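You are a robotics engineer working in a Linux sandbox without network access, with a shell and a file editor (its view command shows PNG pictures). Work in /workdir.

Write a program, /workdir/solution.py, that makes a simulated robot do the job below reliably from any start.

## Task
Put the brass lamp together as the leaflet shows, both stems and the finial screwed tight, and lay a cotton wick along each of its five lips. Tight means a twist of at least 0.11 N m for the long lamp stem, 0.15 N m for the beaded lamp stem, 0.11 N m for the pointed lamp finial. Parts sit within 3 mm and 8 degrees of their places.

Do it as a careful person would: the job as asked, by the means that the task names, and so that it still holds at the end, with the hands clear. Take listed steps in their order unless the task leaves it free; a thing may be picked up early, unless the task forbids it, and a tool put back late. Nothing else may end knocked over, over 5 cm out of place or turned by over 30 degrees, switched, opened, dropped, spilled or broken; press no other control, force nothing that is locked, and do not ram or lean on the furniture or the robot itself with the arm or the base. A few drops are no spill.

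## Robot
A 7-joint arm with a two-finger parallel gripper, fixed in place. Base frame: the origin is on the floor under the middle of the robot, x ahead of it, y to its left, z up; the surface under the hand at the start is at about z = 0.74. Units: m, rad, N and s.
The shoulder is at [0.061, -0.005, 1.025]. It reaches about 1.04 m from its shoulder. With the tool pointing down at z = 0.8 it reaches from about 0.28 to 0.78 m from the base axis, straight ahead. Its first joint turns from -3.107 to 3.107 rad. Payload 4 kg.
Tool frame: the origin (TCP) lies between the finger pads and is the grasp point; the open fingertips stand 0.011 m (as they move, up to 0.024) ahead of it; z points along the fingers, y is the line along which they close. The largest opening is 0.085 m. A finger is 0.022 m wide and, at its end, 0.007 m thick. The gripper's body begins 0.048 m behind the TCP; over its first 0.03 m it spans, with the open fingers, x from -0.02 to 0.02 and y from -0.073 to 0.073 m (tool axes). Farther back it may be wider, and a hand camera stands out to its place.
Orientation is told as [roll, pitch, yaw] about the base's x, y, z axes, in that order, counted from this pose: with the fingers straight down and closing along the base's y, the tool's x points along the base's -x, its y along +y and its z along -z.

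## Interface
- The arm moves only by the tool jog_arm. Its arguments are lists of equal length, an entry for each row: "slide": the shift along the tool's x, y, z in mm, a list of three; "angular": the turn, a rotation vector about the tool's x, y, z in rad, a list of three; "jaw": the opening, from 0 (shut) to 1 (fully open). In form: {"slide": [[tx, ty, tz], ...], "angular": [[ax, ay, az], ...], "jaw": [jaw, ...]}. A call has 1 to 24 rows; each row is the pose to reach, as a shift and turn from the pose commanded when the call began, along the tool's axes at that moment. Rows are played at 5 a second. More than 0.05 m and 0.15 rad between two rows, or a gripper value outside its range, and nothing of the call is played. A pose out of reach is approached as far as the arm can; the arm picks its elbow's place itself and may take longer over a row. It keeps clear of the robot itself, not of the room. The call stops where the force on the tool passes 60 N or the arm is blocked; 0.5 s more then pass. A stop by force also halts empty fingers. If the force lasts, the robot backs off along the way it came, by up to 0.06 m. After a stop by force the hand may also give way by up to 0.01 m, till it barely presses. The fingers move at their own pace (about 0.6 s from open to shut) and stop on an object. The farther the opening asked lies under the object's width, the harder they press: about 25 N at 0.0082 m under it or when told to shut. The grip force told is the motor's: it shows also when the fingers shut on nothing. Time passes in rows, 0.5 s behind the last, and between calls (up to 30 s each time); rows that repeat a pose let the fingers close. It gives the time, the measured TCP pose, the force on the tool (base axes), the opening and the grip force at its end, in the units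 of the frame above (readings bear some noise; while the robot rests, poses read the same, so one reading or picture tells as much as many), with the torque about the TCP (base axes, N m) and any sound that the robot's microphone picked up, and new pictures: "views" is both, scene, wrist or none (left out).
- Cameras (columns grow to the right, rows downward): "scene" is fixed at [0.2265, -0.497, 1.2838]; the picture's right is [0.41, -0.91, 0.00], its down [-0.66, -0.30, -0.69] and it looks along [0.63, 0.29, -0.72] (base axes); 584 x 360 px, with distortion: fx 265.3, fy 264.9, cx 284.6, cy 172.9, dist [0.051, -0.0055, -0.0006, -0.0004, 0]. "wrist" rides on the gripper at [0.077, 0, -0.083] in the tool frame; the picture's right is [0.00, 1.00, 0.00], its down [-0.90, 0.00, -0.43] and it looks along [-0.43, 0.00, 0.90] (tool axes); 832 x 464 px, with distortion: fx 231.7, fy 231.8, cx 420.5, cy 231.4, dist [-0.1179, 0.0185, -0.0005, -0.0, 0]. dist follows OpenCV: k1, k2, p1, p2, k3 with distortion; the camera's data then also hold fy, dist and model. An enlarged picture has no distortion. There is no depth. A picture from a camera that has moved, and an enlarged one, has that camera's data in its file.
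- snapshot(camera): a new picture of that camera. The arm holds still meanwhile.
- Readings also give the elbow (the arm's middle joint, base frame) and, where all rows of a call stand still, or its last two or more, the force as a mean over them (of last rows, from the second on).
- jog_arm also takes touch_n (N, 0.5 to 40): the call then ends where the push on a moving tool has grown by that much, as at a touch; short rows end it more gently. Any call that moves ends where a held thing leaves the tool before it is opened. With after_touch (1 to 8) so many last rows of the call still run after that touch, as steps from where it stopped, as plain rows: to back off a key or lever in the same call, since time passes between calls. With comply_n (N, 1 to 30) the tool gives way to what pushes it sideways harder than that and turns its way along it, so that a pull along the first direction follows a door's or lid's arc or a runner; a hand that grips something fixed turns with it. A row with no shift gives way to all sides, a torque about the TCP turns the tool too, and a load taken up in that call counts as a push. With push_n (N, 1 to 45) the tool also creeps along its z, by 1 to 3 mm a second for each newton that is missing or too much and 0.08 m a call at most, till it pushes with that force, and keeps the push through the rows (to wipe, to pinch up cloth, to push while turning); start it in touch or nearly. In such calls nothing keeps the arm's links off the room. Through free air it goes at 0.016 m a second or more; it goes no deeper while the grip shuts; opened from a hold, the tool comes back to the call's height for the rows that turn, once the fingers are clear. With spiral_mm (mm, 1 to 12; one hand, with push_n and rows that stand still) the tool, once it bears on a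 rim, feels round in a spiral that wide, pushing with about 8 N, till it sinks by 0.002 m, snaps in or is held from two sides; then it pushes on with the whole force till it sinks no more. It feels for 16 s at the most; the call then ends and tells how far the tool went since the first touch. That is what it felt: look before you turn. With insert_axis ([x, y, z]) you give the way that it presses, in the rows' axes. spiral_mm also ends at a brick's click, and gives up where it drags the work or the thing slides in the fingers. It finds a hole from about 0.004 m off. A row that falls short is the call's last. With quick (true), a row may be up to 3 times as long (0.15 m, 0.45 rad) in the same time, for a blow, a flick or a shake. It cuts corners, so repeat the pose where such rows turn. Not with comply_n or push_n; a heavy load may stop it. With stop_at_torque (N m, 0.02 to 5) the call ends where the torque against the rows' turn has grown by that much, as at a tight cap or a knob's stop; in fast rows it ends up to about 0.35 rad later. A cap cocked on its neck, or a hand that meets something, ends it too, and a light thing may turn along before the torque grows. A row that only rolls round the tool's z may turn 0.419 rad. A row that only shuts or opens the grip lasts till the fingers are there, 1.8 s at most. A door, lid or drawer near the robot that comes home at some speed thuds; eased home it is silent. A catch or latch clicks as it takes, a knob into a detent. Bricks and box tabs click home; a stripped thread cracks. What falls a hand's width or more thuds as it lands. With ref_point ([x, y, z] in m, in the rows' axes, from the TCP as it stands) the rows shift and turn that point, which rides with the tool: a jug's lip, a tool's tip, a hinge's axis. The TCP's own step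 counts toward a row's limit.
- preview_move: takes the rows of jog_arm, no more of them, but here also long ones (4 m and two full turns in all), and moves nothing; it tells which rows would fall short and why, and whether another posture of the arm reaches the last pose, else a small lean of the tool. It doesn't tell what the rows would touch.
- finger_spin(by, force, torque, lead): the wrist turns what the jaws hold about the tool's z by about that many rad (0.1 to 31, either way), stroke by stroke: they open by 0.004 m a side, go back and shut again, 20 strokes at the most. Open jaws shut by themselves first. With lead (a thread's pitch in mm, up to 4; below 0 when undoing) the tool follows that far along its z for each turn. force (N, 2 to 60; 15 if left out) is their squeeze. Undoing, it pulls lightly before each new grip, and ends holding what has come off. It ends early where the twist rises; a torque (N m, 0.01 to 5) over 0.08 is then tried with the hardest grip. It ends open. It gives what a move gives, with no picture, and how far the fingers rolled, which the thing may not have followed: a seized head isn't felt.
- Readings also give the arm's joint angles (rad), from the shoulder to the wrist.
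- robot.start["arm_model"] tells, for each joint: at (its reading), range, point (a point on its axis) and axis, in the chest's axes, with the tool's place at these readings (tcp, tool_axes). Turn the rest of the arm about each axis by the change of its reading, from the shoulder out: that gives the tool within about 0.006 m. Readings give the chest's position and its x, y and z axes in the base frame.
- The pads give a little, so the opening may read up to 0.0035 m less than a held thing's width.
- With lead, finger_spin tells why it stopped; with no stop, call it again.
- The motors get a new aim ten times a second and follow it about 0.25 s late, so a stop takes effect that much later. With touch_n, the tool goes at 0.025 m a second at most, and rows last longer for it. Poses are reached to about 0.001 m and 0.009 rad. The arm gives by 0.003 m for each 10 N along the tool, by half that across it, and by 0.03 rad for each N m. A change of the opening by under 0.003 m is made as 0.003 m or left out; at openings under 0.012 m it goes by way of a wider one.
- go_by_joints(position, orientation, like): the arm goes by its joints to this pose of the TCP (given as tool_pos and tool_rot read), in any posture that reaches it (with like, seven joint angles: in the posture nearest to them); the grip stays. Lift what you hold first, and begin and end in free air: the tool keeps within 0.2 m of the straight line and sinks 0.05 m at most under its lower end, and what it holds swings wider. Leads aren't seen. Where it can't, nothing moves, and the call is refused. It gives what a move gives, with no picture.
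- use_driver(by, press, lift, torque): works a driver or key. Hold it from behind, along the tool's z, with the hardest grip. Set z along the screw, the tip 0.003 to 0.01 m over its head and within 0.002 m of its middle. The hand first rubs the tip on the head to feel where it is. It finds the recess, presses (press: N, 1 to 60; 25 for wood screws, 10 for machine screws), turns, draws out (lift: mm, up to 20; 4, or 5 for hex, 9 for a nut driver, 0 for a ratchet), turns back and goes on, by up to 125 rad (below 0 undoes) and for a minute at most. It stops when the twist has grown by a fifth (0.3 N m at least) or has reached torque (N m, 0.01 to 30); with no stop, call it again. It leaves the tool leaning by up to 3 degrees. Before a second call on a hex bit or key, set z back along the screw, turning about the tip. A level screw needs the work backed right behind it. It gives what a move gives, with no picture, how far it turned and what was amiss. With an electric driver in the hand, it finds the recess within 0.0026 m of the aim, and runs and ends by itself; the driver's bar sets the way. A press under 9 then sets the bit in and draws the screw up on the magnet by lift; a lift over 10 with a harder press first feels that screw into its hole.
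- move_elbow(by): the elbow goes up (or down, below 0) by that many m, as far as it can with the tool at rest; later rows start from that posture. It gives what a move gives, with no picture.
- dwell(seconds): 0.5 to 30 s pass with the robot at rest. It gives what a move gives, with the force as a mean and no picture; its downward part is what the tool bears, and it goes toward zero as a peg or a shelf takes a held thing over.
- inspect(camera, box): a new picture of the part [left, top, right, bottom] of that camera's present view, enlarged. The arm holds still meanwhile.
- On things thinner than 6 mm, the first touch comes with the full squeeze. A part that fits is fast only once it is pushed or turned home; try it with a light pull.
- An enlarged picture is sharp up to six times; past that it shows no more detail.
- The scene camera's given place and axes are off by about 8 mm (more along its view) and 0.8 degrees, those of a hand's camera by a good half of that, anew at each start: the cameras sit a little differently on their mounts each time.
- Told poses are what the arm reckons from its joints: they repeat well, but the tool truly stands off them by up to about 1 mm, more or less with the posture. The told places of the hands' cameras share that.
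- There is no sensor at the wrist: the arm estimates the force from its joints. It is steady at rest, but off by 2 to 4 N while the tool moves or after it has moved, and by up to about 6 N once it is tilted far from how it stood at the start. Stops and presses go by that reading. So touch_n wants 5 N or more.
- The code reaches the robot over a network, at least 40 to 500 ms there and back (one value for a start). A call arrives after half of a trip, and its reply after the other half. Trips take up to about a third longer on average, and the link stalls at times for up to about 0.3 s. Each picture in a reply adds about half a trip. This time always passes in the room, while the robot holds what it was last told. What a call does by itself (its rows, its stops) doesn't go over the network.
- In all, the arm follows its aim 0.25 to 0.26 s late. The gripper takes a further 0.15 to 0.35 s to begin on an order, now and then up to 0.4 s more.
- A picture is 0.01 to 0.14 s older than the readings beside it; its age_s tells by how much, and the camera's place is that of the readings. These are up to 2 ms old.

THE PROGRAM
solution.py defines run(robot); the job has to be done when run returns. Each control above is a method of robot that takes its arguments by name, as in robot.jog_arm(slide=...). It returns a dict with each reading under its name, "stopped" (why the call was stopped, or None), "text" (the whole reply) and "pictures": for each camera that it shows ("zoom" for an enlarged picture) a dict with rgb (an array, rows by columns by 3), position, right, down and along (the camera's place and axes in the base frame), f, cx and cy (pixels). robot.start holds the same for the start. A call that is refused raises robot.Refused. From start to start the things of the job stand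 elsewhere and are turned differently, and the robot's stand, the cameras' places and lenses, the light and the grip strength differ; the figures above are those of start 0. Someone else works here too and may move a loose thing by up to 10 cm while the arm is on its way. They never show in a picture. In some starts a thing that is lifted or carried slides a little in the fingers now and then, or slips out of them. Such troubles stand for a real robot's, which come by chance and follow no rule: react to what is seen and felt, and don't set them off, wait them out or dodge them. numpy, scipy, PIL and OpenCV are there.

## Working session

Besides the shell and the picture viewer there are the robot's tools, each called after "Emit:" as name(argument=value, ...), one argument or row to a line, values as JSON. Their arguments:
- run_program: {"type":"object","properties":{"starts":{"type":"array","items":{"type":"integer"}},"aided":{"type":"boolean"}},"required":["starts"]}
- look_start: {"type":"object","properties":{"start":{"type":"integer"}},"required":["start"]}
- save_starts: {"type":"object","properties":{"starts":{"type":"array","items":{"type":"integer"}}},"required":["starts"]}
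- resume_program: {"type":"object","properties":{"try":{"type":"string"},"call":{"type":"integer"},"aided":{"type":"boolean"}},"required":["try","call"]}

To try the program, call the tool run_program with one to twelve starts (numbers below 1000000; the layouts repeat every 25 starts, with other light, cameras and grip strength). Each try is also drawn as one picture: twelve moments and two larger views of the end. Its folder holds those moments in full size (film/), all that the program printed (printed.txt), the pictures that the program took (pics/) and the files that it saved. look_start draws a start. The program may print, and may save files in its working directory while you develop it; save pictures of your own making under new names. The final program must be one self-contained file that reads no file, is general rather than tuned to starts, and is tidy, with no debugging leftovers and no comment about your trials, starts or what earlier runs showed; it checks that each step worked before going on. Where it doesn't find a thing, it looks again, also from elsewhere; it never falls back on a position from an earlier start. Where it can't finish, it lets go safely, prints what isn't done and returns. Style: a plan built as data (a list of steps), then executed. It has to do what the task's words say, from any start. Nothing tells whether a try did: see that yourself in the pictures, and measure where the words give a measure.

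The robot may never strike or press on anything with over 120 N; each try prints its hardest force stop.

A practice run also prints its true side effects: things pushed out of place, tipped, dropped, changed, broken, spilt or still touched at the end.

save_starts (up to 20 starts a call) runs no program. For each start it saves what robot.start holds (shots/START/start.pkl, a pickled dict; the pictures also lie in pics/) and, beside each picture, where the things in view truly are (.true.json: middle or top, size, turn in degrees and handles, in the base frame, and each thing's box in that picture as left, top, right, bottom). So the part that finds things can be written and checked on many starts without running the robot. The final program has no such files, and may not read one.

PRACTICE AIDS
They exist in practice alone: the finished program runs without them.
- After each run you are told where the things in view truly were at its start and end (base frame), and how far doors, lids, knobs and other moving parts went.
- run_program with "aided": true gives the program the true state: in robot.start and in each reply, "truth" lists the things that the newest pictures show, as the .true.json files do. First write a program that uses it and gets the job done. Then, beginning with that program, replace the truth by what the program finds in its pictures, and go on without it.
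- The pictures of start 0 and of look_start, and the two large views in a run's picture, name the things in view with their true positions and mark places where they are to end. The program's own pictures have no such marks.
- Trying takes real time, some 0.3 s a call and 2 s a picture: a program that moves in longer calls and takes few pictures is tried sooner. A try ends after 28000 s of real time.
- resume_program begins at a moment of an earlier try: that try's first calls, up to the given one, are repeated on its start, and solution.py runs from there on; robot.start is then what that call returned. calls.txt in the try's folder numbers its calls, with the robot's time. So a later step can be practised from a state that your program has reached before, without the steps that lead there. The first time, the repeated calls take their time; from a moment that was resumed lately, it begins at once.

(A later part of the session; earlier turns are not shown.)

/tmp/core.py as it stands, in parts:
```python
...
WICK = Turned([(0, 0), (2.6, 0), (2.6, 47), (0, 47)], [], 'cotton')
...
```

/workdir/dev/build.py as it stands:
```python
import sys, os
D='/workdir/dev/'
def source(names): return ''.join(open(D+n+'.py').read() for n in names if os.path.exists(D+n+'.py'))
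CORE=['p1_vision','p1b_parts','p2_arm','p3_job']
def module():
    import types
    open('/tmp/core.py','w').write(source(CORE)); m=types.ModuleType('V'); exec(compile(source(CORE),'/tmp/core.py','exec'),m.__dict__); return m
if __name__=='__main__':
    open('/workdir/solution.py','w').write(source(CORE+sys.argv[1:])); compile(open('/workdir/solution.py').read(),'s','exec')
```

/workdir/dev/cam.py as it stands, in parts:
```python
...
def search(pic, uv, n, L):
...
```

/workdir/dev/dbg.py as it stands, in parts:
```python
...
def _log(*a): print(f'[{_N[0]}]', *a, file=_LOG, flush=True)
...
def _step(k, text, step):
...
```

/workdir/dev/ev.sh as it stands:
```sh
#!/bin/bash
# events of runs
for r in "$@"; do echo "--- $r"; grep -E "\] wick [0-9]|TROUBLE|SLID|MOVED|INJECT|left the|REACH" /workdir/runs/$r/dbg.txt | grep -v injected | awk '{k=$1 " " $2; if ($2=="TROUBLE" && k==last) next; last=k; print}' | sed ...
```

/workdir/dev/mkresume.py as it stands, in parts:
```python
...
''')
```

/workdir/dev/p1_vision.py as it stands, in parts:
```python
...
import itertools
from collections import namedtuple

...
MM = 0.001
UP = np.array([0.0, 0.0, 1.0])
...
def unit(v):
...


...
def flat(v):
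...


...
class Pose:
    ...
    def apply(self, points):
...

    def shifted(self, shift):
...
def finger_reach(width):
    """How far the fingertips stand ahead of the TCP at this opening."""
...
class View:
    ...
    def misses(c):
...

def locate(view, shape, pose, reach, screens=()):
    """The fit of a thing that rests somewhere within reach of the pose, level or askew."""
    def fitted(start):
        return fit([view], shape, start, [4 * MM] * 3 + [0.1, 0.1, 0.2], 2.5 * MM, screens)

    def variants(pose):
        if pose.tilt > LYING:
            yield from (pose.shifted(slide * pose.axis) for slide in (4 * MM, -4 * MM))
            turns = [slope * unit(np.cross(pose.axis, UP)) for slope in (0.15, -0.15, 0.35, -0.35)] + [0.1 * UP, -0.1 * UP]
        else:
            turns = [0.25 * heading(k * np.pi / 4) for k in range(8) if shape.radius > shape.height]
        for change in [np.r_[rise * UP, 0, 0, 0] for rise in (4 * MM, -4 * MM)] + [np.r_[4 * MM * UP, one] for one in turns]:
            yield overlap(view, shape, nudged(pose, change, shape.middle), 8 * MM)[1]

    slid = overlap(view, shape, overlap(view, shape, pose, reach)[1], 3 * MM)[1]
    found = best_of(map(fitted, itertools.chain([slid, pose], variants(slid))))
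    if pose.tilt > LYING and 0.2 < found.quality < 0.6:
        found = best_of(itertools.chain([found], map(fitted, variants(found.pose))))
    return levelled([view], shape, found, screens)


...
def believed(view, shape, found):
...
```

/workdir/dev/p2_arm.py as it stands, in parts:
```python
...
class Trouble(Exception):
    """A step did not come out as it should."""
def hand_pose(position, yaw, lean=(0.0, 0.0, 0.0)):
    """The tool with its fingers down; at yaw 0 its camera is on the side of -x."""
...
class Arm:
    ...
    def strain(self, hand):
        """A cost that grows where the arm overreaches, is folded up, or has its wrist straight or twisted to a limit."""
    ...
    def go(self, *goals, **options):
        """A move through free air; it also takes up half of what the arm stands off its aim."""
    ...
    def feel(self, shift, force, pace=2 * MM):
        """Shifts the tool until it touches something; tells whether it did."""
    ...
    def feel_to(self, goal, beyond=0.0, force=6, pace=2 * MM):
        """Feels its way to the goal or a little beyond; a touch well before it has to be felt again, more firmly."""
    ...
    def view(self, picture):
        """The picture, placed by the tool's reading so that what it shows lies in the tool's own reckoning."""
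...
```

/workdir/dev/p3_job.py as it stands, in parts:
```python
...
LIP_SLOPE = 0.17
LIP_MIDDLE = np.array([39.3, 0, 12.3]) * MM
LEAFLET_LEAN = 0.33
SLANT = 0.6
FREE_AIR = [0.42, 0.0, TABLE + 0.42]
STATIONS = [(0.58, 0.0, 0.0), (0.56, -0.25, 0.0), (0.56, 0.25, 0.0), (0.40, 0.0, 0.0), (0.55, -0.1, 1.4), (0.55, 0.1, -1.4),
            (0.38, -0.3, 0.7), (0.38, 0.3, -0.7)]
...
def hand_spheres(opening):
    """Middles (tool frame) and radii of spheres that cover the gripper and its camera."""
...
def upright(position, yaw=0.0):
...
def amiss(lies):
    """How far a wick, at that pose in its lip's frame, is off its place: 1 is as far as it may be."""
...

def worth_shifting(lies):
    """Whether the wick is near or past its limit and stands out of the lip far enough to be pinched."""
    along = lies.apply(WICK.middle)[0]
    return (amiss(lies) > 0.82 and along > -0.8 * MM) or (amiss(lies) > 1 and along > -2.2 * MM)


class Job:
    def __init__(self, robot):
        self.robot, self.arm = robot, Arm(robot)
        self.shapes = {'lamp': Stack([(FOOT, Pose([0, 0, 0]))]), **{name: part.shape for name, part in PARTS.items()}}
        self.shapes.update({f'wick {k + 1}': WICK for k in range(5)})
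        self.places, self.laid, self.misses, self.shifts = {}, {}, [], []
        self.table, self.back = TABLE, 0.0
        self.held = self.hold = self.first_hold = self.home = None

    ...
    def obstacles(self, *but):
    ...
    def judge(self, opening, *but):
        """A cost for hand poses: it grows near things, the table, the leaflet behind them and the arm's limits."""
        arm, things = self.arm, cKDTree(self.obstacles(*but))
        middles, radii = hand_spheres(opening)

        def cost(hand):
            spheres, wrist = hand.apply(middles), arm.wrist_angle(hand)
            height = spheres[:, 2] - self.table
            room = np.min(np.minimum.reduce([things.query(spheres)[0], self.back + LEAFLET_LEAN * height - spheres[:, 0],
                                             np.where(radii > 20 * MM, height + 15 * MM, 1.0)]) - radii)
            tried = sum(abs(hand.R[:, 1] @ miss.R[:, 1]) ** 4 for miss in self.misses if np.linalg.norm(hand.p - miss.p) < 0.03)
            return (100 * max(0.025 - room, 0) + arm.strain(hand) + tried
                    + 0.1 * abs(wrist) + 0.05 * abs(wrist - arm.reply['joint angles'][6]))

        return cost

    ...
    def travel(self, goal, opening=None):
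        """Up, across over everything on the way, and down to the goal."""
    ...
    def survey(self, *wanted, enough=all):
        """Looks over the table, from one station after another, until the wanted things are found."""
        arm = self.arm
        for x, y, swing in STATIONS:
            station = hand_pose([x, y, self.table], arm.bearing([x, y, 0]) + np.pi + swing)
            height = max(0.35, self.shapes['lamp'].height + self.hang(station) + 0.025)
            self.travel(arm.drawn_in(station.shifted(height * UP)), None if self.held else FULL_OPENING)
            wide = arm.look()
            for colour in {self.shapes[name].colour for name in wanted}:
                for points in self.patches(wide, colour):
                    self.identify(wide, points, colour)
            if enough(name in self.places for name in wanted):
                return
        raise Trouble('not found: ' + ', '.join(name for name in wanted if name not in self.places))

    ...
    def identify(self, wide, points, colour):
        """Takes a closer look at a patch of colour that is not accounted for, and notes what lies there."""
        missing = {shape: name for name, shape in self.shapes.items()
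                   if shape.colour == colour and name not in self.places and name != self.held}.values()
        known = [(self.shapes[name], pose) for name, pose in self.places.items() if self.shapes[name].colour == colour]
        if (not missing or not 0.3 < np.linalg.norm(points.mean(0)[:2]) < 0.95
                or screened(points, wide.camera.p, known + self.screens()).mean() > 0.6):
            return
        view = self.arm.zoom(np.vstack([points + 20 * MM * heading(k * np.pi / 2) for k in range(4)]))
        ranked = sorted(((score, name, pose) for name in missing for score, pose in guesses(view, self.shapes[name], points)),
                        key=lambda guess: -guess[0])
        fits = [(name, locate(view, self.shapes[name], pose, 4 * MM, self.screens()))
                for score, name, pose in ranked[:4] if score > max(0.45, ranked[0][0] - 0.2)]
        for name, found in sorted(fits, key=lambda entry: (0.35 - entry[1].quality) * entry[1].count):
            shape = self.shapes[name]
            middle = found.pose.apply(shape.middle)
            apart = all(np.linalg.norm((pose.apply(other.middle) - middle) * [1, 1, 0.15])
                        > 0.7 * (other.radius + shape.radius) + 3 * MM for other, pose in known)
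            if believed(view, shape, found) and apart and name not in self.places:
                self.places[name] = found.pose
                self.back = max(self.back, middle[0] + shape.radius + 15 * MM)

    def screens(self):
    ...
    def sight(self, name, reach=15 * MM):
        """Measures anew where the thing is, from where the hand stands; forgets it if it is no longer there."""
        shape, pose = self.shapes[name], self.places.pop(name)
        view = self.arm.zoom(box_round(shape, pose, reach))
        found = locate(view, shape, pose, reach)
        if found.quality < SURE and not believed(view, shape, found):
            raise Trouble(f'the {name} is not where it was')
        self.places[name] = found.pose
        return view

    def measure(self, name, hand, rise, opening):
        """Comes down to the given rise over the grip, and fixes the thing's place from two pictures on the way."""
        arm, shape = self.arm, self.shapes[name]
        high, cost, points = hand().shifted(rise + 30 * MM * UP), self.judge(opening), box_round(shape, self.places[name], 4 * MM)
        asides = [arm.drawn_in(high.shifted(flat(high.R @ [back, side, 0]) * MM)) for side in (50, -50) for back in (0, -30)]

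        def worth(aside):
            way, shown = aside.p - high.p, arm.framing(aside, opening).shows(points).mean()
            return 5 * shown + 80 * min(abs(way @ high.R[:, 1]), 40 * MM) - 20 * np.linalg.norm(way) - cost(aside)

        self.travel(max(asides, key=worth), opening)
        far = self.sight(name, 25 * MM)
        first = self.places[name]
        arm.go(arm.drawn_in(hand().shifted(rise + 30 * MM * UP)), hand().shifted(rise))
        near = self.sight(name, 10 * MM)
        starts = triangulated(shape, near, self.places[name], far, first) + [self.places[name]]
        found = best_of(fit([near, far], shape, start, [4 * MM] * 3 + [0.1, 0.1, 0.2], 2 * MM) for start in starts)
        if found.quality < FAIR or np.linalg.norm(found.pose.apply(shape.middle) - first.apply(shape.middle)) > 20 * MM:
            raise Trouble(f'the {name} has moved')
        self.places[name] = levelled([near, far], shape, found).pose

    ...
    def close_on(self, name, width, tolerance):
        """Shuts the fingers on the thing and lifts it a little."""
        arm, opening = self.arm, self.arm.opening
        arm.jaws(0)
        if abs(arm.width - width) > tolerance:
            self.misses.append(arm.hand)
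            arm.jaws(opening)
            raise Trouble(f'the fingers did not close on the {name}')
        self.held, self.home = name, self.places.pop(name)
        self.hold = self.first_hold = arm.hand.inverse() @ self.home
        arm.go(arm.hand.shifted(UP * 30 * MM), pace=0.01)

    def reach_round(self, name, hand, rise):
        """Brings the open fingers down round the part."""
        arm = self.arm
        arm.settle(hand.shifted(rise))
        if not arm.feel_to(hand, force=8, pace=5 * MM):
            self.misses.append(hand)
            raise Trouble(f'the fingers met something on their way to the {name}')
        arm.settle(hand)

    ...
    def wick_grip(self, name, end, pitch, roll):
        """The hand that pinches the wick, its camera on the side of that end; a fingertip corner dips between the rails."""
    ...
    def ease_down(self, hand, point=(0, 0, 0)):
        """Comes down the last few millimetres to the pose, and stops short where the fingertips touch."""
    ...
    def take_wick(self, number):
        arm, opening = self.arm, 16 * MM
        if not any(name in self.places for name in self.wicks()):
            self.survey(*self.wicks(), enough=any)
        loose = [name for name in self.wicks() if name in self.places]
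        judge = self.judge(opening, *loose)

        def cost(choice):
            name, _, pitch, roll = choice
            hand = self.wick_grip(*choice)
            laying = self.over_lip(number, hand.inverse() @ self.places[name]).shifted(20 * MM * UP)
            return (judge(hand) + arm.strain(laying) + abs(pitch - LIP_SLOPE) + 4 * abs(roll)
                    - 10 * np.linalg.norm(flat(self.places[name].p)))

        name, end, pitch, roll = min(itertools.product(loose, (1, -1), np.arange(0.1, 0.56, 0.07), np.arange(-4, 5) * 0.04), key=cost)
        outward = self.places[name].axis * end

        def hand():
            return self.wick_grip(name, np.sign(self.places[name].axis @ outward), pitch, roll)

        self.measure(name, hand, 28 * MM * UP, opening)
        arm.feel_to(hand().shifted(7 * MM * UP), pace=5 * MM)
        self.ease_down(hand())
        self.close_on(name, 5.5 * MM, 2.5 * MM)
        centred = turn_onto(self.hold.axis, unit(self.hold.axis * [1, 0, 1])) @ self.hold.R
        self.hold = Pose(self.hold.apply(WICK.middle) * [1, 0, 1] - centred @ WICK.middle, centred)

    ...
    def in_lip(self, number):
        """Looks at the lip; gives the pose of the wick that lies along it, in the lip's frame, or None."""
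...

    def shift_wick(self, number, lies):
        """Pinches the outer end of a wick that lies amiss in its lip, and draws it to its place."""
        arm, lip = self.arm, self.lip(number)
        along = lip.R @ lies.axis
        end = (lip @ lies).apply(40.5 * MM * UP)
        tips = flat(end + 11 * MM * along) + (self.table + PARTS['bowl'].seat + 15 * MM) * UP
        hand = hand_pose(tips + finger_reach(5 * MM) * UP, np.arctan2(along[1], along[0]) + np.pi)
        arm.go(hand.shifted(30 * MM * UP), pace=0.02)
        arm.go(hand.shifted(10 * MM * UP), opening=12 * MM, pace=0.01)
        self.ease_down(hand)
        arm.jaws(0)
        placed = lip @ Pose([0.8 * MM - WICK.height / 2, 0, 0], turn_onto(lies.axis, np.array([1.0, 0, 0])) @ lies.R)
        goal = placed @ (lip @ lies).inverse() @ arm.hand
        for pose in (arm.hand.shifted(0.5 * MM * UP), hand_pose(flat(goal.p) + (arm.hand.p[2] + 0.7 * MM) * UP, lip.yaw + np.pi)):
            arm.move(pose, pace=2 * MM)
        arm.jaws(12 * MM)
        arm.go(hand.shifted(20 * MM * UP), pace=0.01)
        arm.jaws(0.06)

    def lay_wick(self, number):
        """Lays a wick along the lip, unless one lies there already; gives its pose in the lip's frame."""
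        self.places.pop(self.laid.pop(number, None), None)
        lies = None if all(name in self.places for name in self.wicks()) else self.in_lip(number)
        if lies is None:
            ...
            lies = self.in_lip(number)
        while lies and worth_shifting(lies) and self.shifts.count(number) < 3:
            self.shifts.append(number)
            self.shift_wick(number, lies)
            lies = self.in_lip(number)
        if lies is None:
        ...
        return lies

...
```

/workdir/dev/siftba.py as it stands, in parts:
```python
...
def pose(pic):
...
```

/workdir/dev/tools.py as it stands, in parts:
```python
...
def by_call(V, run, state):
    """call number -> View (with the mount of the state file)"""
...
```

View /tmp/a.png

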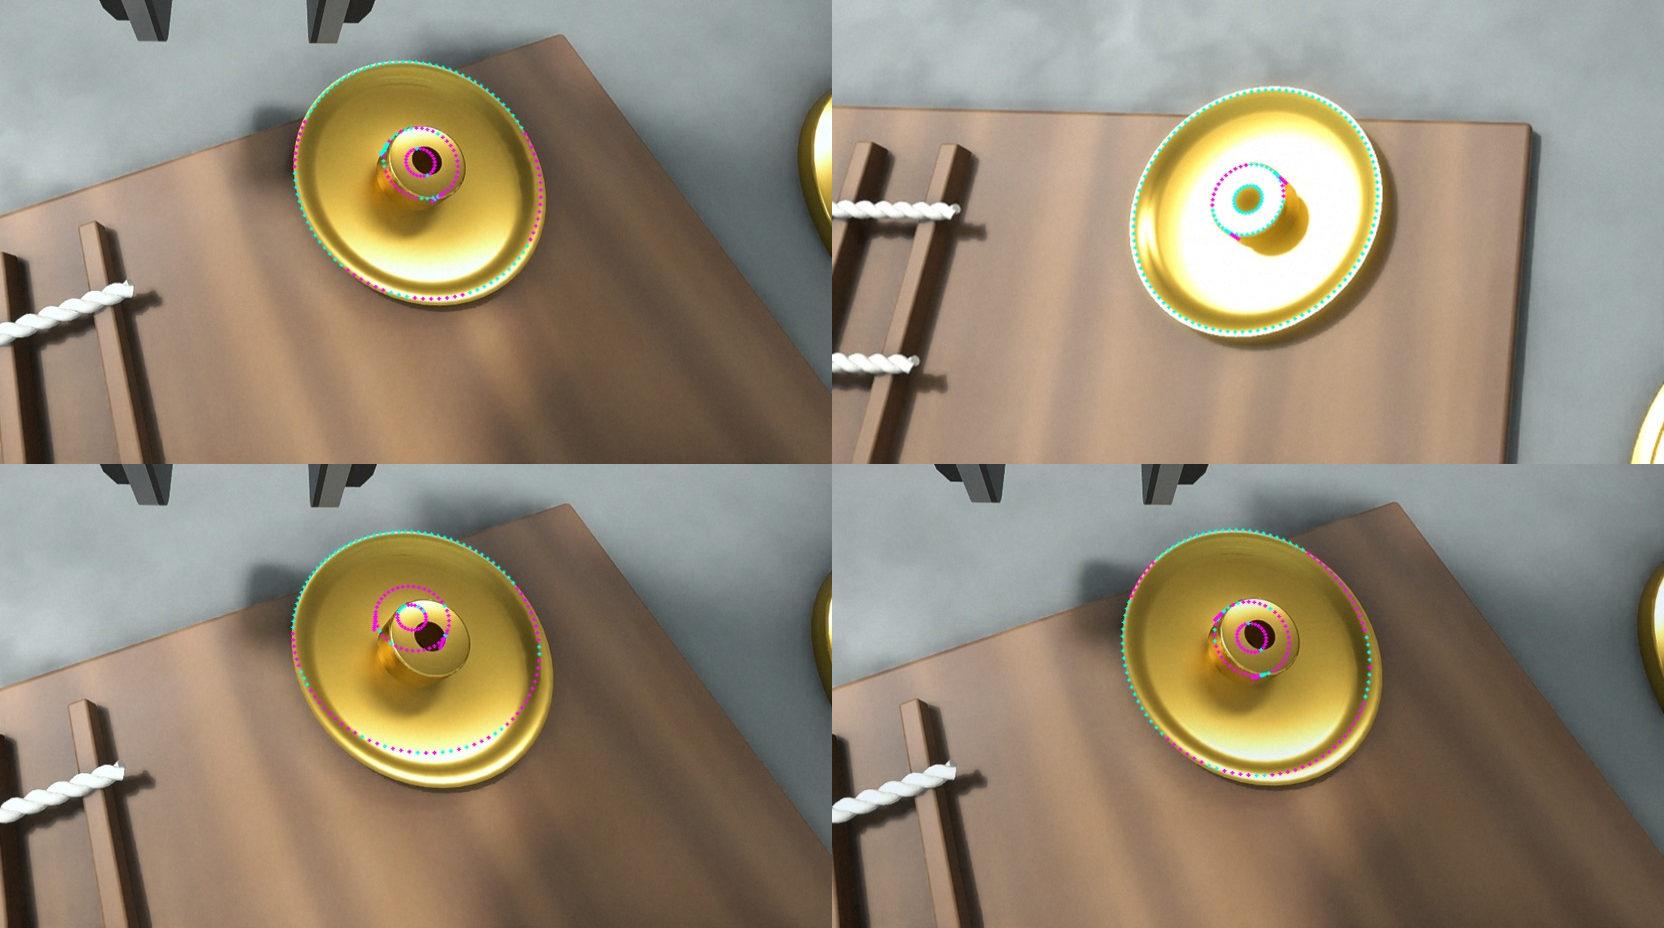

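```bash
cd /workdir; W=150 dev/ev.sh 046_start51 | grep -v "\] wick [0-9]" | head -30; sed -n '/===== 12/,$p' runs/046_start51/dbg.txt | sed -E 's/ +/ /g' | cut -c1-150 | head -40
```

```text
--- 046_start51
[52] SLID long lamp stem [-0.7 0.9 14.3 ] tilt 0 by [-0.6 1.9 4.8] z 927 dt 2.6
[54] TROUBLE check_hold the long stem has slid in the fingers
[56] TROUBLE check_hold the long stem has slid in the fingers
[349] SLID cotton wick [1.1 -0.1 20.3 ] tilt 11 by [-1.6 -0.7 0.9] z 989 dt 11.7
[413] TROUBLE lay a wick along lip 5 the fingers did not close on the wick 5
[426] TROUBLE lay a wick along lip 5 the fingers did not close on the wick 5
[438] TROUBLE lay a wick along lip 5 the fingers did not close on the wick 5
[452] TROUBLE lay a wick along lip 5 the fingers did not close on the wick 5
[465] TROUBLE lay a wick along lip 5 the fingers did not close on the wick 5
[476] TROUBLE lay a wick along lip 5 the fingers did not close on the wick 5
[488] TROUBLE lay a wick along lip 5 the fingers did not close on the wick 5
[501] TROUBLE lay a wick along lip 5 the fingers did not close on the wick 5
[512] TROUBLE lay a wick along lip 5 the fingers did not close on the wick 5
[526] TROUBLE lay a wick along lip 5 the fingers did not close on the wick 5
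[391] ===== 12 lay a wick along lip 5 t 1197.5 cpu 39 q [-0.09 0.58 0.38 1.02 -0.21 1.57 -0.9 ]
[393] sight_lamp LAMP7 q0.66 n649 x21 [ 570.8 -106.72 739. ] tilt 0.1 foot [ 0.82 1.22 -1. ] 0
[394] in_lip WICK q0.14 n73 x3 [ 585.76 -117.42 947.43] tilt 80.3 wick [27.6 24.73 -0.6 ] 64
[394] wick 0 NONE true [-26.56 37.01 5.17]
[399] identify WICK q0.70 n73 x12 [ 695.03 -432.99 750.25] tilt 71.5 wick [ 1.28 -8.73 -2.28] 0
[400] identify WICK q0.68 n73 x12 [ 631.97 -112.79 948.87] tilt 70.5 bowl [37.9 -1.95 3.73] 0
[401] identify WICK q0.82 n73 x9 [577.68 -90.05 949.31] tilt 74.2 wick [1.32 1.84 3.73] 64
[402] identify WICK q0.59 n73 x22 [ 584.83 -174.16 947.01] tilt 96.0 wick [-1.44 -5.39 -7.43] 64
[404] sight WICK q0.86 n73 x1 [ 590.32 -164.19 946.63] tilt 96.2 wick [ 2.75 4.24 -7.9 ] 64
[406] sight WICK q0.90 n73 x1 [ 586.36 -165.09 946.52] tilt 99.0 wick [-0.42 3.39 -9.15] 64
[406] measure WICK q0.93 n146 x1 [ 587.58 -168.2 956.81] tilt 101.9 wick [ 0.93 0.09 -0.05] 64
[410] jog_arm STOP stopped in row 5: the force on the tool changed by as much as was aske {'t': 1236.5, 'tool_pos': [0.5805, -0.1402, 0.98], 'wrist_fo
[412] jaws 0.0 -> 0.0 [ 580.5 -140.6 980.2]
[413] jaws 16.0 -> 16.0 [ 580.5 -140.6 980.3]
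[413] TROUBLE lay a wick along lip 5 the fingers did not close on the wick 5
[414] ===== 12 lay a wick along lip 5 t 1245.6 cpu 43 q [ 0.02 0.54 0.43 1.18 -0.13 1.4 -0.96]
[416] sight WICK q0.85 n73 x1 [ 587.6 -166.34 954.75] tilt 100.7 wick [ 0.82 1.02 -1.63] 64
[418] sight WICK q0.89 n73 x1 [ 586.93 -165.35 952.3 ] tilt 100.1 wick [ 0.09 2.03 -3.83] 64
[418] measure WICK q0.93 n146 x1 [ 587.25 -166.64 956.12] tilt 101.8 wick [ 0.52 0.65 -0.68] 64
[423] jog_arm STOP stopped in row 5: the force on the tool changed by as much as was aske {'t': 1262.8, 'tool_pos': [0.5805, -0.1401, 0.9806], 'wrist_
[425] jaws 0.0 -> 0.0 [ 580.5 -140.2 980.6]
[426] jaws 16.0 -> 16.0 [ 580.5 -140.2 980.6]
[426] TROUBLE lay a wick along lip 5 the fingers did not close on the wick 5
[427] ===== 12 lay a wick along lip 5 t 1272.1 cpu 43 q [-0.03 0.56 0.41 1.14 -0.18 1.45 -0.92]
[429] sight WICK q0.89 n73 x1 [ 587.37 -164.94 954.16] tilt 100.8 wick [ 0.58 1.4 -2.26] 64
[431] sight WICK q0.92 n73 x1 [ 586.5 -164.23 951.72] tilt 100.3 wick [-0.39 2.13 -4.47] 64
[431] measure WICK q0.94 n146 x1 [ 586.87 -165.72 956.55] tilt 102.2 wick [ 0.14 0.52 -0.43] 64
[435] jog_arm STOP stopped in row 5: the force on the tool changed by as much as was aske {'t': 1287.3, 'tool_pos': [0.5804, -0.1395, 0.9805], 'wrist_
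[437] jaws 0.0 -> 0.0 [ 579.6 -139.6 980.6]
[438] jaws 16.0 -> 16.0 [ 579.6 -139.6 980.6]
[438] TROUBLE lay a wick along lip 5 the fingers did not close on the wick 5
[439] ===== 12 lay a wick along lip 5 t 1296.4 cpu 43 q [-0.04 0.56 0.4 1.14 -0.18 1.46 -0.92]
[441] sight WICK q0.88 n73 x1 [ 587.21 -164.96 954.6 ] tilt 101.0 wick [ 0.42 1.37 -1.88] 64
[443] sight WICK q0.89 n73 x1 [ 586.57 -164.11 952.04] tilt 100.4 wick [-0.29 2.25 -4.2 ] 64
[443] measure WICK q0.93 n146 x1 [ 586.89 -165.33 955.94] tilt 102.0 wick [ 0.14 0.93 -0.93] 64
[449] jog_arm STOP stopped in row 5: the force on the tool changed by as much as was aske {'t': 1315.4, 'tool_pos': [0.5806, -0.1392, 0.9808], 'wrist_
[451] jaws 0.0 -> 0.0 [ 580.5 -138.4 980.7]
[452] jaws 16.0 -> 16.0 [ 580.5 -138.4 980.6]
[452] TROUBLE lay a wick along lip 5 the fingers did not close on the wick 5
[453] ===== 12 lay a wick along lip 5 t 1324.4 cpu 43 q [-0.03 0.56 0.4 1.15 -0.17 1.45 -0.93]
```

```bash
cd /workdir; W=150 dev/ev.sh 046_start53 | grep -v "\] wick [0-9]" | head -30; sed -n '/===== 12/,$p' runs/046_start53/dbg.txt | sed -E 's/ +/ /g' | cut -c1-200 | head -50
```

```text
--- 046_start53
[411] TROUBLE lay a wick along lip 4 the wick is not seen in the lip
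[455] TROUBLE measure the wick 4 has moved
[464] MOVED round drip dish [601. -12. 931.] [598. -4. 934.] tilt 3 hand [615.5 -35.4 988.1]
[464] MOVED star oil bowl [603. -7. 953.] [600. 2. 955.] tilt 3 hand [615.5 -35.4 988.1]
[464] MOVED pointed lamp finial [601. -12. 999.] [597. -1. 1002.] tilt 3 hand [615.5 -35.4 988.1]
[472] TROUBLE lay a wick along lip 5 the fingers did not close on the wick 4
[481] TROUBLE lay a wick along lip 5  5: the force on the tool passed its limit at 65 N (the readings are from after the stop)
[495] MOVED star oil bowl [600. 2. 955.] [601. -6. 953.] tilt 0 hand [617.5 -31.8 981.2]
[495] MOVED pointed lamp finial [598. -1. 1001.] [599. -11. 999.] tilt 0 hand [617.5 -31.8 981.2]
[498] TROUBLE lay a wick along lip 5 the fingers did not close on the wick 4
[504] TROUBLE sight the wick 4 is not where it was
[527] TROUBLE lay a wick along lip 5 the fingers did not close on the wick 4
[540] TROUBLE lay a wick along lip 5 the fingers did not close on the wick 4
[550] TROUBLE lay a wick along lip 5 the fingers did not close on the wick 4
[563] TROUBLE lay a wick along lip 5 the fingers did not close on the wick 4
[574] TROUBLE lay a wick along lip 5 the fingers did not close on the wick 4
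[450] ===== 12 lay a wick along lip 5 t 1229.8 cpu 46 q [ 0.04 0.61 0.29 0.95 -0.17 1.6 -1.08]
[453] sight WICK q0.64 n73 x12 [610.4 -60.31 955.42] tilt 108.1 wick [-2.2 -6.02 -1.88] 102
[455] sight WICK q0.59 n73 x22 [607.66 -91.88 947.31] tilt 111.2 wick [ -0.94 -18.1 -18.18] 15
[455] TROUBLE measure the wick 4 has moved
[455] measure WICK q0.43 n146 x3 [609.86 -64.83 962.49] tilt 96.0 wick [ 1.2 10.43 3.03] 15
[455] TROUBLE lay a wick along lip 5 the wick 4 has moved
[456] ===== 12 lay a wick along lip 5 t 1248.7 cpu 46 q [ 0.25 0.69 -0.02 0.9 0.6 1.72 1.28]
[459] sight WICK q0.75 n65 x10 [613.62 -64.85 958.26] tilt 128.8 wick [ 5.36 5.25 -13.48] 15
[461] sight WICK q0.78 n46 x8 [611.3 -58.18 964.16] tilt 136.6 wick [ -1.68 -10.07 -2.91] 102
[461] measure WICK q0.70 n89 x3 [610.83 -60.59 960.63] tilt 123.3 wick [-1.49 -9.02 -2.28] 102
[462] jog_arm STOP stopped in row 4: the force on the tool changed by as much as was aske {'t': 1263.0, 'tool_pos': [0.6209, -0.0404, 1.002], 'wrist_force': [0.7, -0.7, 2.3], 'width': 0.0159} 
[463] jog_arm STOP stopped in row 4: the force on the tool changed by as much as was aske {'t': 1264.7, 'tool_pos': [0.621, -0.0402, 1.0022], 'wrist_force': [1.0, -0.3, 1.8], 'width': 0.0159} 
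[464] MOVED round drip dish [601. -12. 931.] [598. -4. 934.] tilt 3 hand [615.5 -35.4 988.1]
[464] MOVED star oil bowl [603. -7. 953.] [600. 2. 955.] tilt 3 hand [615.5 -35.4 988.1]
[464] MOVED pointed lamp finial [601. -12. 999.] [ 597. -1. 1002.] tilt 3 hand [615.5 -35.4 988.1]
[468] settle 5 [-4.65 1.43 9.75] [-0.05 1.19 0.33]
[469] jog_arm STOP stopped in row 3: the force on the tool passed its limit at 62 N (the {'t': 1275.0, 'tool_pos': [0.6158, -0.0345, 0.9857], 'wrist_force': [0.0, -5.7, 3.0], 'width': 0.0165} 
[471] jaws 0.0 -> 0.0 [615. -36.5 986.4]
[472] jaws 16.0 -> 15.3 [615.8 -40.4 987.6]
[472] TROUBLE lay a wick along lip 5 the fingers did not close on the wick 4
[473] ===== 12 lay a wick along lip 5 t 1284.3 cpu 47 q [ 0.36 0.67 0.56 1.02 -0.04 1.53 -1.55]
[476] sight WICK q0.66 n73 x12 [608.2 -56.13 953.18] tilt 99.7 wick [-4.33 -8.01 -0.79] 98
[478] sight WICK q0.62 n73 x12 [609.21 -46.77 956.83] tilt 104.4 wick [-1.44 -3.02 -0.03] 96
[478] measure WICK q0.54 n146 x3 [609.27 -49.69 952.85] tilt 103.9 wick [-1.67 -5.87 -3.78] 96
[479] jog_arm STOP stopped in row 3: the force on the tool changed by as much as was aske {'t': 1299.0, 'tool_pos': [0.6187, -0.0241, 1.0238], 'wrist_force': [8.3, 1.1, 0.3], 'width': 0.0144} 
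[480] jog_arm STOP stopped in row 4: the force on the tool changed by as much as was aske {'t': 1300.7, 'tool_pos': [0.6217, -0.0245, 1.0237], 'wrist_force': [6.7, 1.1, -0.9], 'width': 0.0144} 
[481] jog_arm STOP stopped in row 5: the force on the tool passed its limit at 65 N (the {'t': 1302.5, 'tool_pos': [0.6227, -0.0218, 1.0256], 'wrist_force': [7.3, 1.2, 6.9], 'width': 0.0144} 
[481] TROUBLE lay a wick along lip 5 stopped in row 5: the force on the tool passed its limit at 65 N (the readings are from after the stop); the commanded pose is now the measured one
[482] ===== 12 lay a wick along lip 5 t 1305.4 cpu 47 q [0.29 0.67 0.04 0.96 0.57 1.65 1.3 ]
[485] sight WICK q0.78 n73 x11 [618.14 -42.37 952.91] tilt 98.0 wick [-0.49 -0.24 -0.35] 97
[487] sight WICK q0.79 n73 x1 [618.05 -40.51 949.86] tilt 96.1 wick [-0.65 2.71 -2.62] 97
[487] measure WICK q0.86 n146 x1 [618.1 -42.1 952.35] tilt 97.2 wick [-0.53 1.06 -0.59] 97
[488] jog_arm STOP stopped in row 4: the force on the tool changed by as much as was aske {'t': 1320.0, 'tool_pos': [0.6178, -0.0284, 1.0093], 'wrist_force': [2.2, -1.8, 2.4], 'width': 0.0177} 
[489] jog_arm STOP stopped in row 7: the force on the tool changed by as much as was aske {'t': 1322.4, 'tool_pos': [0.6193, -0.0325, 0.9871], 'wrist_force': [3.0, -1.7, -0.3], 'width': 0.0165} 
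[494] settle 5 [-1.06 0.09 3. ] [-0.21 0.03 -0.16]
[495] MOVED star oil bowl [600. 2. 955.] [601. -6. 953.] tilt 0 hand [617.5 -31.8 981.2]
[495] MOVED pointed lamp finial [ 598. -1. 1001.] [599. -11. 999.] tilt 0 hand [617.5 -31.8 981.2]
[495] jog_arm STOP stopped in row 6: the force on the tool changed by as much as was aske {'t': 1333.0, 'tool_pos': [0.6175, -0.0318, 0.9812], 'wrist_force': [1.8, -8.1, -1.1], 'width': 0.0168} 
[497] jaws 0.0 -> 0.0 [618.3 -31. 982.5]
[498] jaws 16.0 -> 16.5 [619. -32.6 982.3]
[498] TROUBLE lay a wick along lip 5 the fingers did not close on the wick 4
[499] ===== 12 lay a wick along lip 5 t 1342.0 cpu 47 q [-0.04 0.67 0.31 0.95 -0.42 1.63 -1.17]
[502] sight WICK q0.70 n73 x12 [616.29 -49.22 946.51] tilt 97.4 wick [-2.66 -7.11 -6.53] 97
[504] TROUBLE sight the wick 4 is not where it was
[504] sight WICK q0.65 n73 x12 [614.05 -39.88 940.41] tilt 75.5 wick [-1.47 1.81 -4.7 ] 97
[504] TROUBLE measure the wick 4 is not where it was
[504] TROUBLE lay a wick along lip 5 the wick 4 is not where it was
[505] ===== 12 lay a wick along lip 5 t 1358.1 cpu 48 q [ 0.22 0.61 -0.06 1.02 0.54 1.57 1.41]
[507] sight_lamp LAMP7 q0.70 n675 x4 [599.27 -11.09 739.34] tilt 0.1 foot [-0.68 0.92 -0.66] 0
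[508] in_lip WICK q0.33 n73 x3 [611.75 -2.37 947.57] tilt 80.1 wick [18.83 17.43 1.6 ] 97
```

```bash
cd /workdir; sed -n '/===== 11/,/===== 12/p' runs/046_start53/dbg.txt | sed -E 's/ +/ /g' | cut -c1-160 | head -60; cd runs/046_start53; ls d40* d41*
```

```text
[371] ===== 11 lay a wick along lip 4 t 1077.3 cpu 29 q [-0.07 0.63 -0.23 0.92 0.14 1.6 1.04]
[374] sight_lamp LAMP7 q0.62 n705 x21 [600.87 -11.96 739.44] tilt 0.0 foot [-0.11 0.05 -0.56] 0
[375] in_lip WICK q0.11 n73 x3 [596.2 -28.74 947.76] tilt 80.3 wick [ 36.92 -17.58 -0.26] 116
[375] wick 4 NONE true [-25.5 -37.77 4.68]
[377] sight WICK q0.93 n73 x1 [ 700.92 -320.16 751.58] tilt 87.9 wick [ 3.57 6.33 -7.56] 0
[379] sight WICK q0.88 n73 x1 [ 697.65 -321.75 752.58] tilt 86.5 wick [ 0.47 4.71 -6. ] 0
[379] measure WICK q0.91 n146 x1 [ 696.74 -326.39 760.52] tilt 90.2 wick [-0.17 0.11 0.43] 0
[383] jaws 0.0 -> 5.7 [ 693.5 -304.1 781.3]
[384] INHAND cotton wick [ 1.91 0.13 21.24] tilt 6 by [0. 0. 0.] z 811 dt 0.0
[386] sight_lamp LAMP7 q0.69 n614 x1 [601.07 -11.84 739.44] tilt 0.1 foot [ 0.1 0.15 -0.56] 0
[388] sight_lamp LAMP7 q0.77 n483 x1 [600.92 -11.97 739.39] tilt 0.1 foot [-0.06 0.04 -0.61] 0
[389] wickhold WICK q0.62 n52 x1 [615.84 -73.49 972.74] tilt 100.3 wick [-0.56 -1.01 0.53] 19
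[389] wickhold [ 2.37 0. 21.03] [ 2.06 0. 21.09] [-56.44 0. 9.9 ]
[392] RELEASE 4 [2.34 0.22 8.63] [-57.3 0.09 -0.09] roll 0.1
[393] jaws 12.2 -> 12.0 [609.6 -49.3 981.6]
[397] sight_lamp LAMP7 q0.60 n697 x21 [600.8 -11.74 739.43] tilt 0.0 foot [-0.18 0.26 -0.57] 0
[398] in_lip WICK q0.79 n73 x1 [606.81 -27.62 947.31] tilt 79.6 wick [-0.81 0.9 -0.43] 115
[398] wick 4 [ 0.54 2.85 -0.23] [57.28 1.16 0.69] true [1.65 3.45 0.02]
[403] jaws 0.0 -> 0.0 [618.9 -76.2 978.7]
[406] jaws 12.0 -> 12.0 [616.3 -77.3 979.7]
[408] jaws 60.0 -> 60.3 [618.6 -76.5 997.6]
[410] sight_lamp LAMP7 q0.64 n657 x21 [600.6 -11.75 739.41] tilt 0.0 foot [-0.39 0.26 -0.59] 0
[411] in_lip WICK q0.19 n73 x3 [608.22 -36.83 947.67] tilt 80.3 wick [ 1.46 -25.84 1.64] 102
[411] wick 4 NONE true [-14.95 5.89 0.84]
[411] TROUBLE lay a wick along lip 4 the wick is not seen in the lip
[412] ===== 11 lay a wick along lip 4 t 1166.6 cpu 39 q [ 0.04 0.6 0.3 0.89 -0.17 1.67 -1.16]
[414] sight_lamp LAMP7 q0.60 n696 x21 [600.58 -11.7 739.42] tilt 0.0 foot [-0.41 0.31 -0.58] 0
[415] in_lip WICK q0.23 n73 x3 [605.13 -26.8 947.85] tilt 80.2 wick [ -1.79 -15.85 1.85] 102
[415] wick 4 NONE true [-14.83 5.91 0.82]
[421] identify WICK q0.79 n73 x6 [ 555.77 -335.1 749.61] tilt 89.0 wick [-3.06 -8.6 -9.98] 0
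[422] identify WICK q0.55 n66 x22 [364.04 761.04 765.28] tilt 99.3 tray [-196.77 557.76 15.49] 0
[423] identify WICK q0.76 n72 x4 [606.75 2.28 949.88] tilt 90.4 wick [-0.47 0.79 -2.3 ] 64
[424] identify WICK q0.79 n73 x10 [612.9 -53.56 963.1 ] tilt 111.3 wick [0.89 1.24 4.55] 102
[427] sight WICK q0.90 n73 x1 [ 562.89 -319.3 750.54] tilt 87.3 wick [ 3.43 7.17 -8.36] 0
[429] sight WICK q0.86 n73 x1 [ 559.08 -321.14 751.58] tilt 85.5 wick [ 0.12 5.29 -6.56] 0
[429] measure WICK q0.92 n146 x1 [ 559.37 -325.6 759.32] tilt 89.8 wick [ 0.35 0.9 -0.58] 0
[434] jaws 0.0 -> 5.7 [ 559.2 -303.5 780.5]
[435] INHAND cotton wick [ 2.63 -0.3 20.25] tilt 3 by [0. 0. 0.] z 809 dt 0.0
[437] sight_lamp LAMP7 q0.69 n619 x1 [600.83 -11.65 739.44] tilt 0.1 foot [-0.14 0.34 -0.56] 0
[439] sight_lamp LAMP7 q0.79 n474 x1 [601.06 -11.94 739.4 ] tilt 0.1 foot [ 0.08 0.07 -0.6 ] 0
[440] wickhold WICK q0.63 n55 x1 [620.39 -73.1 972.76] tilt 100.5 wick [-0.5 -0.04 -0.53] 10
[440] wickhold [ 2.25 0. 21.01] [ 2.3 0. 21. ] [-56.48 -0. 9.65]
[444] RELEASE 4 [ 2.47 -0.25 8.91] [-57.3 0.03 0.05] roll -0.2
[445] jaws 12.2 -> 12.0 [612.2 -48.2 982. ]
[449] sight_lamp LAMP7 q0.57 n694 x21 [600.78 -11.55 739.47] tilt 0.0 foot [-0.2 0.46 -0.53] 0
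[450] in_lip WICK q0.77 n73 x1 [604.31 -28.25 947.97] tilt 80.6 wick [-0.7 1.35 -5.21] 15
[450] wick 4 [ 0.9 -2.04 -0.06] [57.28 -1.27 -0.36] true [ 3.26 -1.74 4.82]
[450] ===== 12 lay a wick along lip 5 t 1229.8 cpu 46 q [ 0.04 0.61 0.29 0.95 -0.17 1.6 -1.08]
d410_sight_lamp.jpg
d411_in_lip.jpg
d414_sight_lamp.jpg
d415_in_lip.jpgls: cannot access 'd40*': No such file or directory
```

```bash
cd /workdir; cat > /tmp/roll.py <<'E'
import re,glob,numpy as np
num=lambda s:[float(x) for x in re.findall(r'-?\d+\.?\d*',s)]
R=[]
for f in sorted(glob.glob('/workdir/runs/04[1-6]*/dbg.txt')):
    t0=t1=rel=w=None
    for l in open(f):
        m=re.search(r'jaws 0.0 -> ([\d.]+)',l)
        if m: w=float(m[1])
        m=re.search(r'INHAND cotton wick \[(.*?)\] tilt (\d+)',l)
        if m: t0=int(m[2]); z=num(m[1])[2]; w0=w
        m=re.search(r'wickhold WICK .*\] (\d+)$',l)
        if m: t1=int(m[1])
        m=re.search(r'RELEASE (\d) (.*)',l)
        if m: rel=num(m[2]); lip=int(m[1])
        m=re.search(r'in_lip WICK .*\] (\d+)$',l)
        if m: t2=int(m[1])
        m=re.match(r'\[\d+\] wick (\d) (\[.*)',l)
        if m and rel:
            v=num(m[2]); R.append((t1,t0,w0,t2,rel[1],v[1],v[0]-rel[0],lip,z)); rel=None
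R.sort()
for lo,hi in((0,12),(13,18),(19,25),(26,40),(41,180)):
    S=[r for r in R if lo<=r[0]<=hi]
    if S: print(lo,hi,len(S),'rms %.2f'%np.sqrt(np.mean([r[5]**2 for r in S])),'mean %.2f'%np.mean([r[5] for r in S]),'slide %.2f+-%.2f'%(np.mean([r[6] for r in S]),np.std([r[6] for r in S]))); print('   ',' '.join('%d>%d:%.1f'%(r[0],r[3],r[5]) for r in S))
A=np.array(R); print('slope',np.polyfit(A[:,4],A[:,5],1)); 
for k in range(5): print(k,'%.2f %.2f'%(A[A[:,7]==k,5].mean(),A[A[:,7]==k,5].std()),end=' | ')
E
python3 /tmp/roll.py
```

```text
0 12 43 rms 1.21 mean 0.35 slide -2.02+-0.85
    7>64:-0.5 7>116:-1.6 7>100:-2.0 8>64:0.6 9>93:2.3 9>64:0.7 9>11:0.2 9>64:-0.1 9>64:0.7 9>114:-1.4 10>11:0.5 10>64:1.2 10>64:-0.1 10>64:0.2 10>107:-1.9 10>64:0.6 10>64:0.8 10>64:2.9 10>64:-0.3 10>64:1.1 10>64:-0.1 10>106:1.4 10>64:0.7 10>98:2.3 10>15:-2.0 10>64:-0.0 10>64:0.7 10>64:0.5 11>64:0.1 11>64:1.0 11>64:0.3 11>64:0.9 11>103:2.7 11>64:1.4 11>11:-1.2 11>64:1.4 11>64:0.2 11>64:0.3 12>64:-0.9 12>11:-0.8 12>64:0.5 12>64:1.5 12>64:0.5
13 18 26 rms 0.98 mean 0.04 slide -1.40+-1.63
    13>11:-0.2 13>11:-0.1 13>64:-0.5 13>64:-1.0 14>64:-0.7 14>107:1.9 15>64:0.0 15>64:-0.9 15>64:-0.2 15>112:1.7 16>64:-1.0 16>11:1.4 16>64:0.6 16>64:0.2 16>64:-0.1 16>64:-0.5 17>64:0.8 17>64:-1.1 17>64:-0.5 17>64:-0.9 17>64:2.6 18>11:-0.1 18>64:-0.1 18>116:-1.4 18>64:0.7 18>64:0.5
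19 25 11 rms 1.36 mean -0.13 slide -2.08+-0.49
    19>64:-0.2 19>64:-0.5 19>115:2.9 19>64:1.5 20>64:0.8 22>64:-0.7 23>12:-1.6 23>11:-1.4 23>11:-1.4 24>11:0.6 25>11:-1.3
26 40 5 rms 0.94 mean -0.00 slide -0.31+-2.47
    28>11:1.3 29>11:-1.4 33>11:0.1 33>11:-0.7 36>11:0.6
41 180 4 rms 1.19 mean 0.68 slide -1.07+-1.04
    43>11:-0.8 57>11:0.7 62>11:0.8 110>16:2.0
slope [0.2207236  0.18679661]
0 -0.11 1.07 | 1 0.29 0.76 | 2 0.20 0.92 | 3 0.32 1.37 | 4 0.24 1.36 | 
```

```bash
cd /workdir; python3 - <<'E'
def sub(f,a,b):
    s=open(f).read(); assert s.count(a)==1,(f,a,s.count(a)); open(f,'w').write(s.replace(a,b))
J='dev/p3_job.py'; A='dev/p2_arm.py'; V='dev/p1_vision.py'
s=open(J).read()
a=s.index('    def shift_wick'); b=s.index('    def lay_wick')
s=s[:a]+'''    def push_end(self, number, opening, start, goal):
        """Moves the fingertips from start to goal, given in a level frame at the lip's middle, just over the lip's tip."""
        arm, lip = self.arm, self.lip(number)
        start, goal = (hand_pose(upright(lip.p, lip.yaw).apply([x, y, LIP_TIP[2] + finger_reach(opening)]), lip.yaw + np.pi)
                       for x, y in (start, goal))
        arm.go(start.shifted(30 * MM * UP), pace=0.02)
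        arm.go(start.shifted(10 * MM * UP), opening=opening, pace=0.01)
        self.ease_down(start)
        arm.feel(flat(goal.p - arm.hand.p), 6, pace=1 * MM)
        arm.go(arm.hand.shifted(0.3 * (start.p - goal.p)), arm.hand.shifted(0.5 * (start.p - goal.p) + 20 * MM * UP), pace=0.005)

    def nudge_wick(self, number, lies):
        """Pushes the outer end of a wick inward or toward the middle of the lip, whichever it needs more."""
        (along, across, _), (x, y, _) = lies.apply(WICK.middle), lies.apply(WICK.height * UP)
        if along > abs(across):
            self.push_end(number, 0, (x + 14 * MM, y), (WICK.height / 2 + 11.3 * MM, y))
        else:
            x = max(x - 6 * MM, LIP_TIP[0]) + 11 * MM
            self.push_end(number, 12 * MM, (x, y), (x, -3.5 * MM * np.sign(across)))

'''+s[b:]
a=s.index('def worth_shifting'); b=s.index('class Job:')
s=s[:a]+s[b:]
open(J,'w').write(s)
sub(J,"""        while lies and worth_shifting(lies) and self.shifts.count(number) < 3:
            self.shifts.append(number)
            self.shift_wick(number, lies)
""","""        while lies and amiss(lies) > 0.75 and lies.apply(WICK.middle)[0] > -2.5 * MM and self.nudges.count(number) < 4:
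            self.nudges.append(number)
            self.nudge_wick(number, lies)
""")
sub(J,"LIP_MIDDLE = np.array([39.3, 0, 12.3]) * MM\n","LIP_MIDDLE = np.array([39.3, 0, 12.3]) * MM\nLIP_TIP = np.array([59, 0, 16]) * MM - LIP_MIDDLE\n")
sub(J,"self.places, self.laid, self.misses, self.shifts = {}, {}, [], []\n","self.places, self.laid, self.tried, self.nudges = {}, {}, [], []\n        self.stations = deque(STATIONS)\n")
sub(V,"from collections import namedtuple","from collections import deque, namedtuple")
sub(J,"""            tried = sum(abs(hand.R[:, 1] @ miss.R[:, 1]) ** 4 for miss in self.misses if np.linalg.norm(hand.p - miss.p) < 0.03)
            return (100 * max(0.025 - room, 0) + arm.strain(hand) + tried
""","""            alike = np.array([hand.R[:, 1] @ old.R[:, 1] for old in self.tried if np.linalg.norm(hand.p - old.p) < 0.03])
            return (100 * max(0.025 - room, 0) + arm.strain(hand) + np.sum(alike ** 4 + 0.3 * alike)
""")
sub(J,'''it grows near things, the table, the leaflet behind them and the arm's limits."""''','''it grows near things, the table, the leaflet, the arm's limits and grips already tried."""''')
sub(J,"for x, y, swing in STATIONS:","for x, y, swing in list(self.stations):")
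sub(J,"""            raise Trouble(f'the {name} is not where it was')
        self.places[name] = found.pose
""","""            self.stations.rotate(-1)
            raise Trouble(f'the {name} is not where it was')
        self.places[name] = found.pose
""")
sub(J,"""        self.travel(max(asides, key=worth), opening)
""","""        self.travel(max(asides, key=worth), opening)
        self.tried.append(hand())
""")
sub(J,"""            self.misses.append(arm.hand)
""","")
sub(J,"""            self.misses.append(hand)
""","""            self.tried.append(hand)
""")
# same thing as a known one: judged across the line of sight
sub(J,"""            middle = found.pose.apply(shape.middle)
            apart = all(np.linalg.norm((pose.apply(other.middle) - middle) * [1, 1, 0.15])
                        > 0.7 * (other.radius + shape.radius) + 3 * MM for other, pose in known)
            if believed(view, shape, found) and apart and name not in self.places:
                self.places[name] = found.pose
""","""            middle = found.pose.apply(shape.middle)
            flatten = np.eye(3) - 0.85 * np.outer(*[unit(middle - view.camera.p)] * 2)
            apart = all(np.linalg.norm(flatten @ (pose.apply(other.middle) - middle))
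                        > 0.7 * (other.radius + shape.radius) + 4 * MM for other, pose in known)
            if believed(view, shape, found) and apart and name not in self.places:
                self.places[name] = raised_to(self.table, view, shape, found.pose)
""")
sub(V,"""def locate(view, shape""",'''def raised_to(level, view, shape, pose):
    """The pose, brought toward the camera by as much as the shape would otherwise reach below the level."""
    sunk = max(level - pose.apply(np.vstack(shape.patches))[:, 2].min(), 0)
    ray = view.camera.p - pose.apply(shape.middle)
    return pose.shifted(ray * sunk / ray[2])


def locate(view, shape''')
sub(V,"""        for change in [np.r_[rise * UP, 0, 0, 0] for rise in (4 * MM, -4 * MM)] + [np.r_[4 * MM * UP, one] for one in turns]:
""","""        rises = [np.r_[rise * MM * UP, 0, 0, 0] for rise in (4, -4, 8, 12, -8, 16)]
        for change in rises + [np.r_[4 * MM * UP, one] for one in turns]:
""")
# wicks: keep the hand off the lamp, and heed a touch on the way down
sub(J,"""        name, end, pitch, roll = min(itertools.product(loose, (1, -1), np.arange(0.1, 0.56, 0.07), np.arange(-4, 5) * 0.04), key=cost)
        outward = self.places[name].axis * end

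        def hand():
            return self.wick_grip(name, np.sign(self.places[name].axis @ outward), pitch, roll)

        self.measure(name, hand, 28 * MM * UP, opening)
        arm.feel_to(hand().shifted(7 * MM * UP), pace=5 * MM)
        self.ease_down(hand())
""","""        def clear(hand):
            spheres = hand.apply(middles) + np.arange(4)[:, None, None] * 20 * MM * UP
            return np.min(lamp.query(spheres)[0] - radii) > -1.5 * MM

        choices = itertools.product(loose, (1, -1), np.arange(0.1, 0.56, 0.07), np.arange(-4, 5) * 0.04)
        choices = [choice for choice in choices if clear(self.wick_grip(*choice))]
        if not choices:
            self.places = {name: pose for name, pose in self.places.items() if name not in loose}
            self.stations.rotate(-1)
            raise Trouble('the fingers cannot get at the wick')
        name, end, pitch, roll = min(choices, key=cost)
        outward = self.places[name].axis * end

        def hand():
            return self.wick_grip(name, np.sign(self.places[name].axis @ outward), pitch, roll)

        self.measure(name, hand, 28 * MM * UP, opening)
        if not (clear(hand()) and arm.feel_to(hand().shifted(7 * MM * UP), pace=5 * MM)):
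            raise Trouble('something is in the way to the wick')
        self.ease_down(hand())
""")
sub(J,"""        judge = self.judge(opening, *loose)
""","""        judge, lamp = self.judge(opening, *loose), cKDTree(self.obstacles(*loose))
        middles, radii = hand_spheres(opening)
""")
E
cat > dev/shifttest.py <<'E'
def _st(job):
    for n in range(5): job.in_lip(n)
    for n, side in zip((2, 3, 1, 4, 0), (1, -1, 1, -1, 1)):
        lies = job.in_lip(n)
        for rep in range(2):
            if lies is None: break
            y = lies.apply(WICK.height * UP)[1]; x = LIP_TIP[0] + 11 * MM
            _log('SHIFT away', n, side); job.push_end(n, 12 * MM, (x, y), (x, side * (3.1 + 3.0) * MM)); lies = job.in_lip(n)
            if lies is None: break
            _log('SHIFT back', n); job.nudge_wick(n, lies); lies = job.in_lip(n); side = -side
    _log('OTHERS')
    for n in range(5): job.in_lip(n)
PLAN = [('c', _step(20, 'c', _st), ())]
ATTEMPTS = 1
E
python3 - <<'E'
import sys; sys.path.insert(0,'/workdir/dev')
import build,tools,numpy as np,time
V=build.module(); get=tools.by_call(V,'046_start52','/workdir/runs/046_start52/state5.pkl')
for c,p in((133,[557.1,-141.76,736.96]),(142,[553.48,-139.35,733.65]),(152,[553.57,-139.22,733.83])):
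    v=get(c); t=time.time(); f=V.locate(v,V.DISH,V.Pose(np.array(p)/1000),0.025); print(c,f.quality,f.pose.p*1000,np.degrees(f.pose.tilt),time.time()-t)
E
python3 dev/mkresume.py 046_start35 13; python3 dev/build.py dbg resume shifttest
```

```text
133 0.8119179 [ 559.125 -136.45   747.789] 0.0 0.07196784019470215
142 0.81698453 [ 559.275 -136.142  747.707] 0.0 0.10337495803833008
152 0.8132381 [ 559.228 -136.145  747.758] 8.537736462515939e-07 0.09858202934265137
call 380
```

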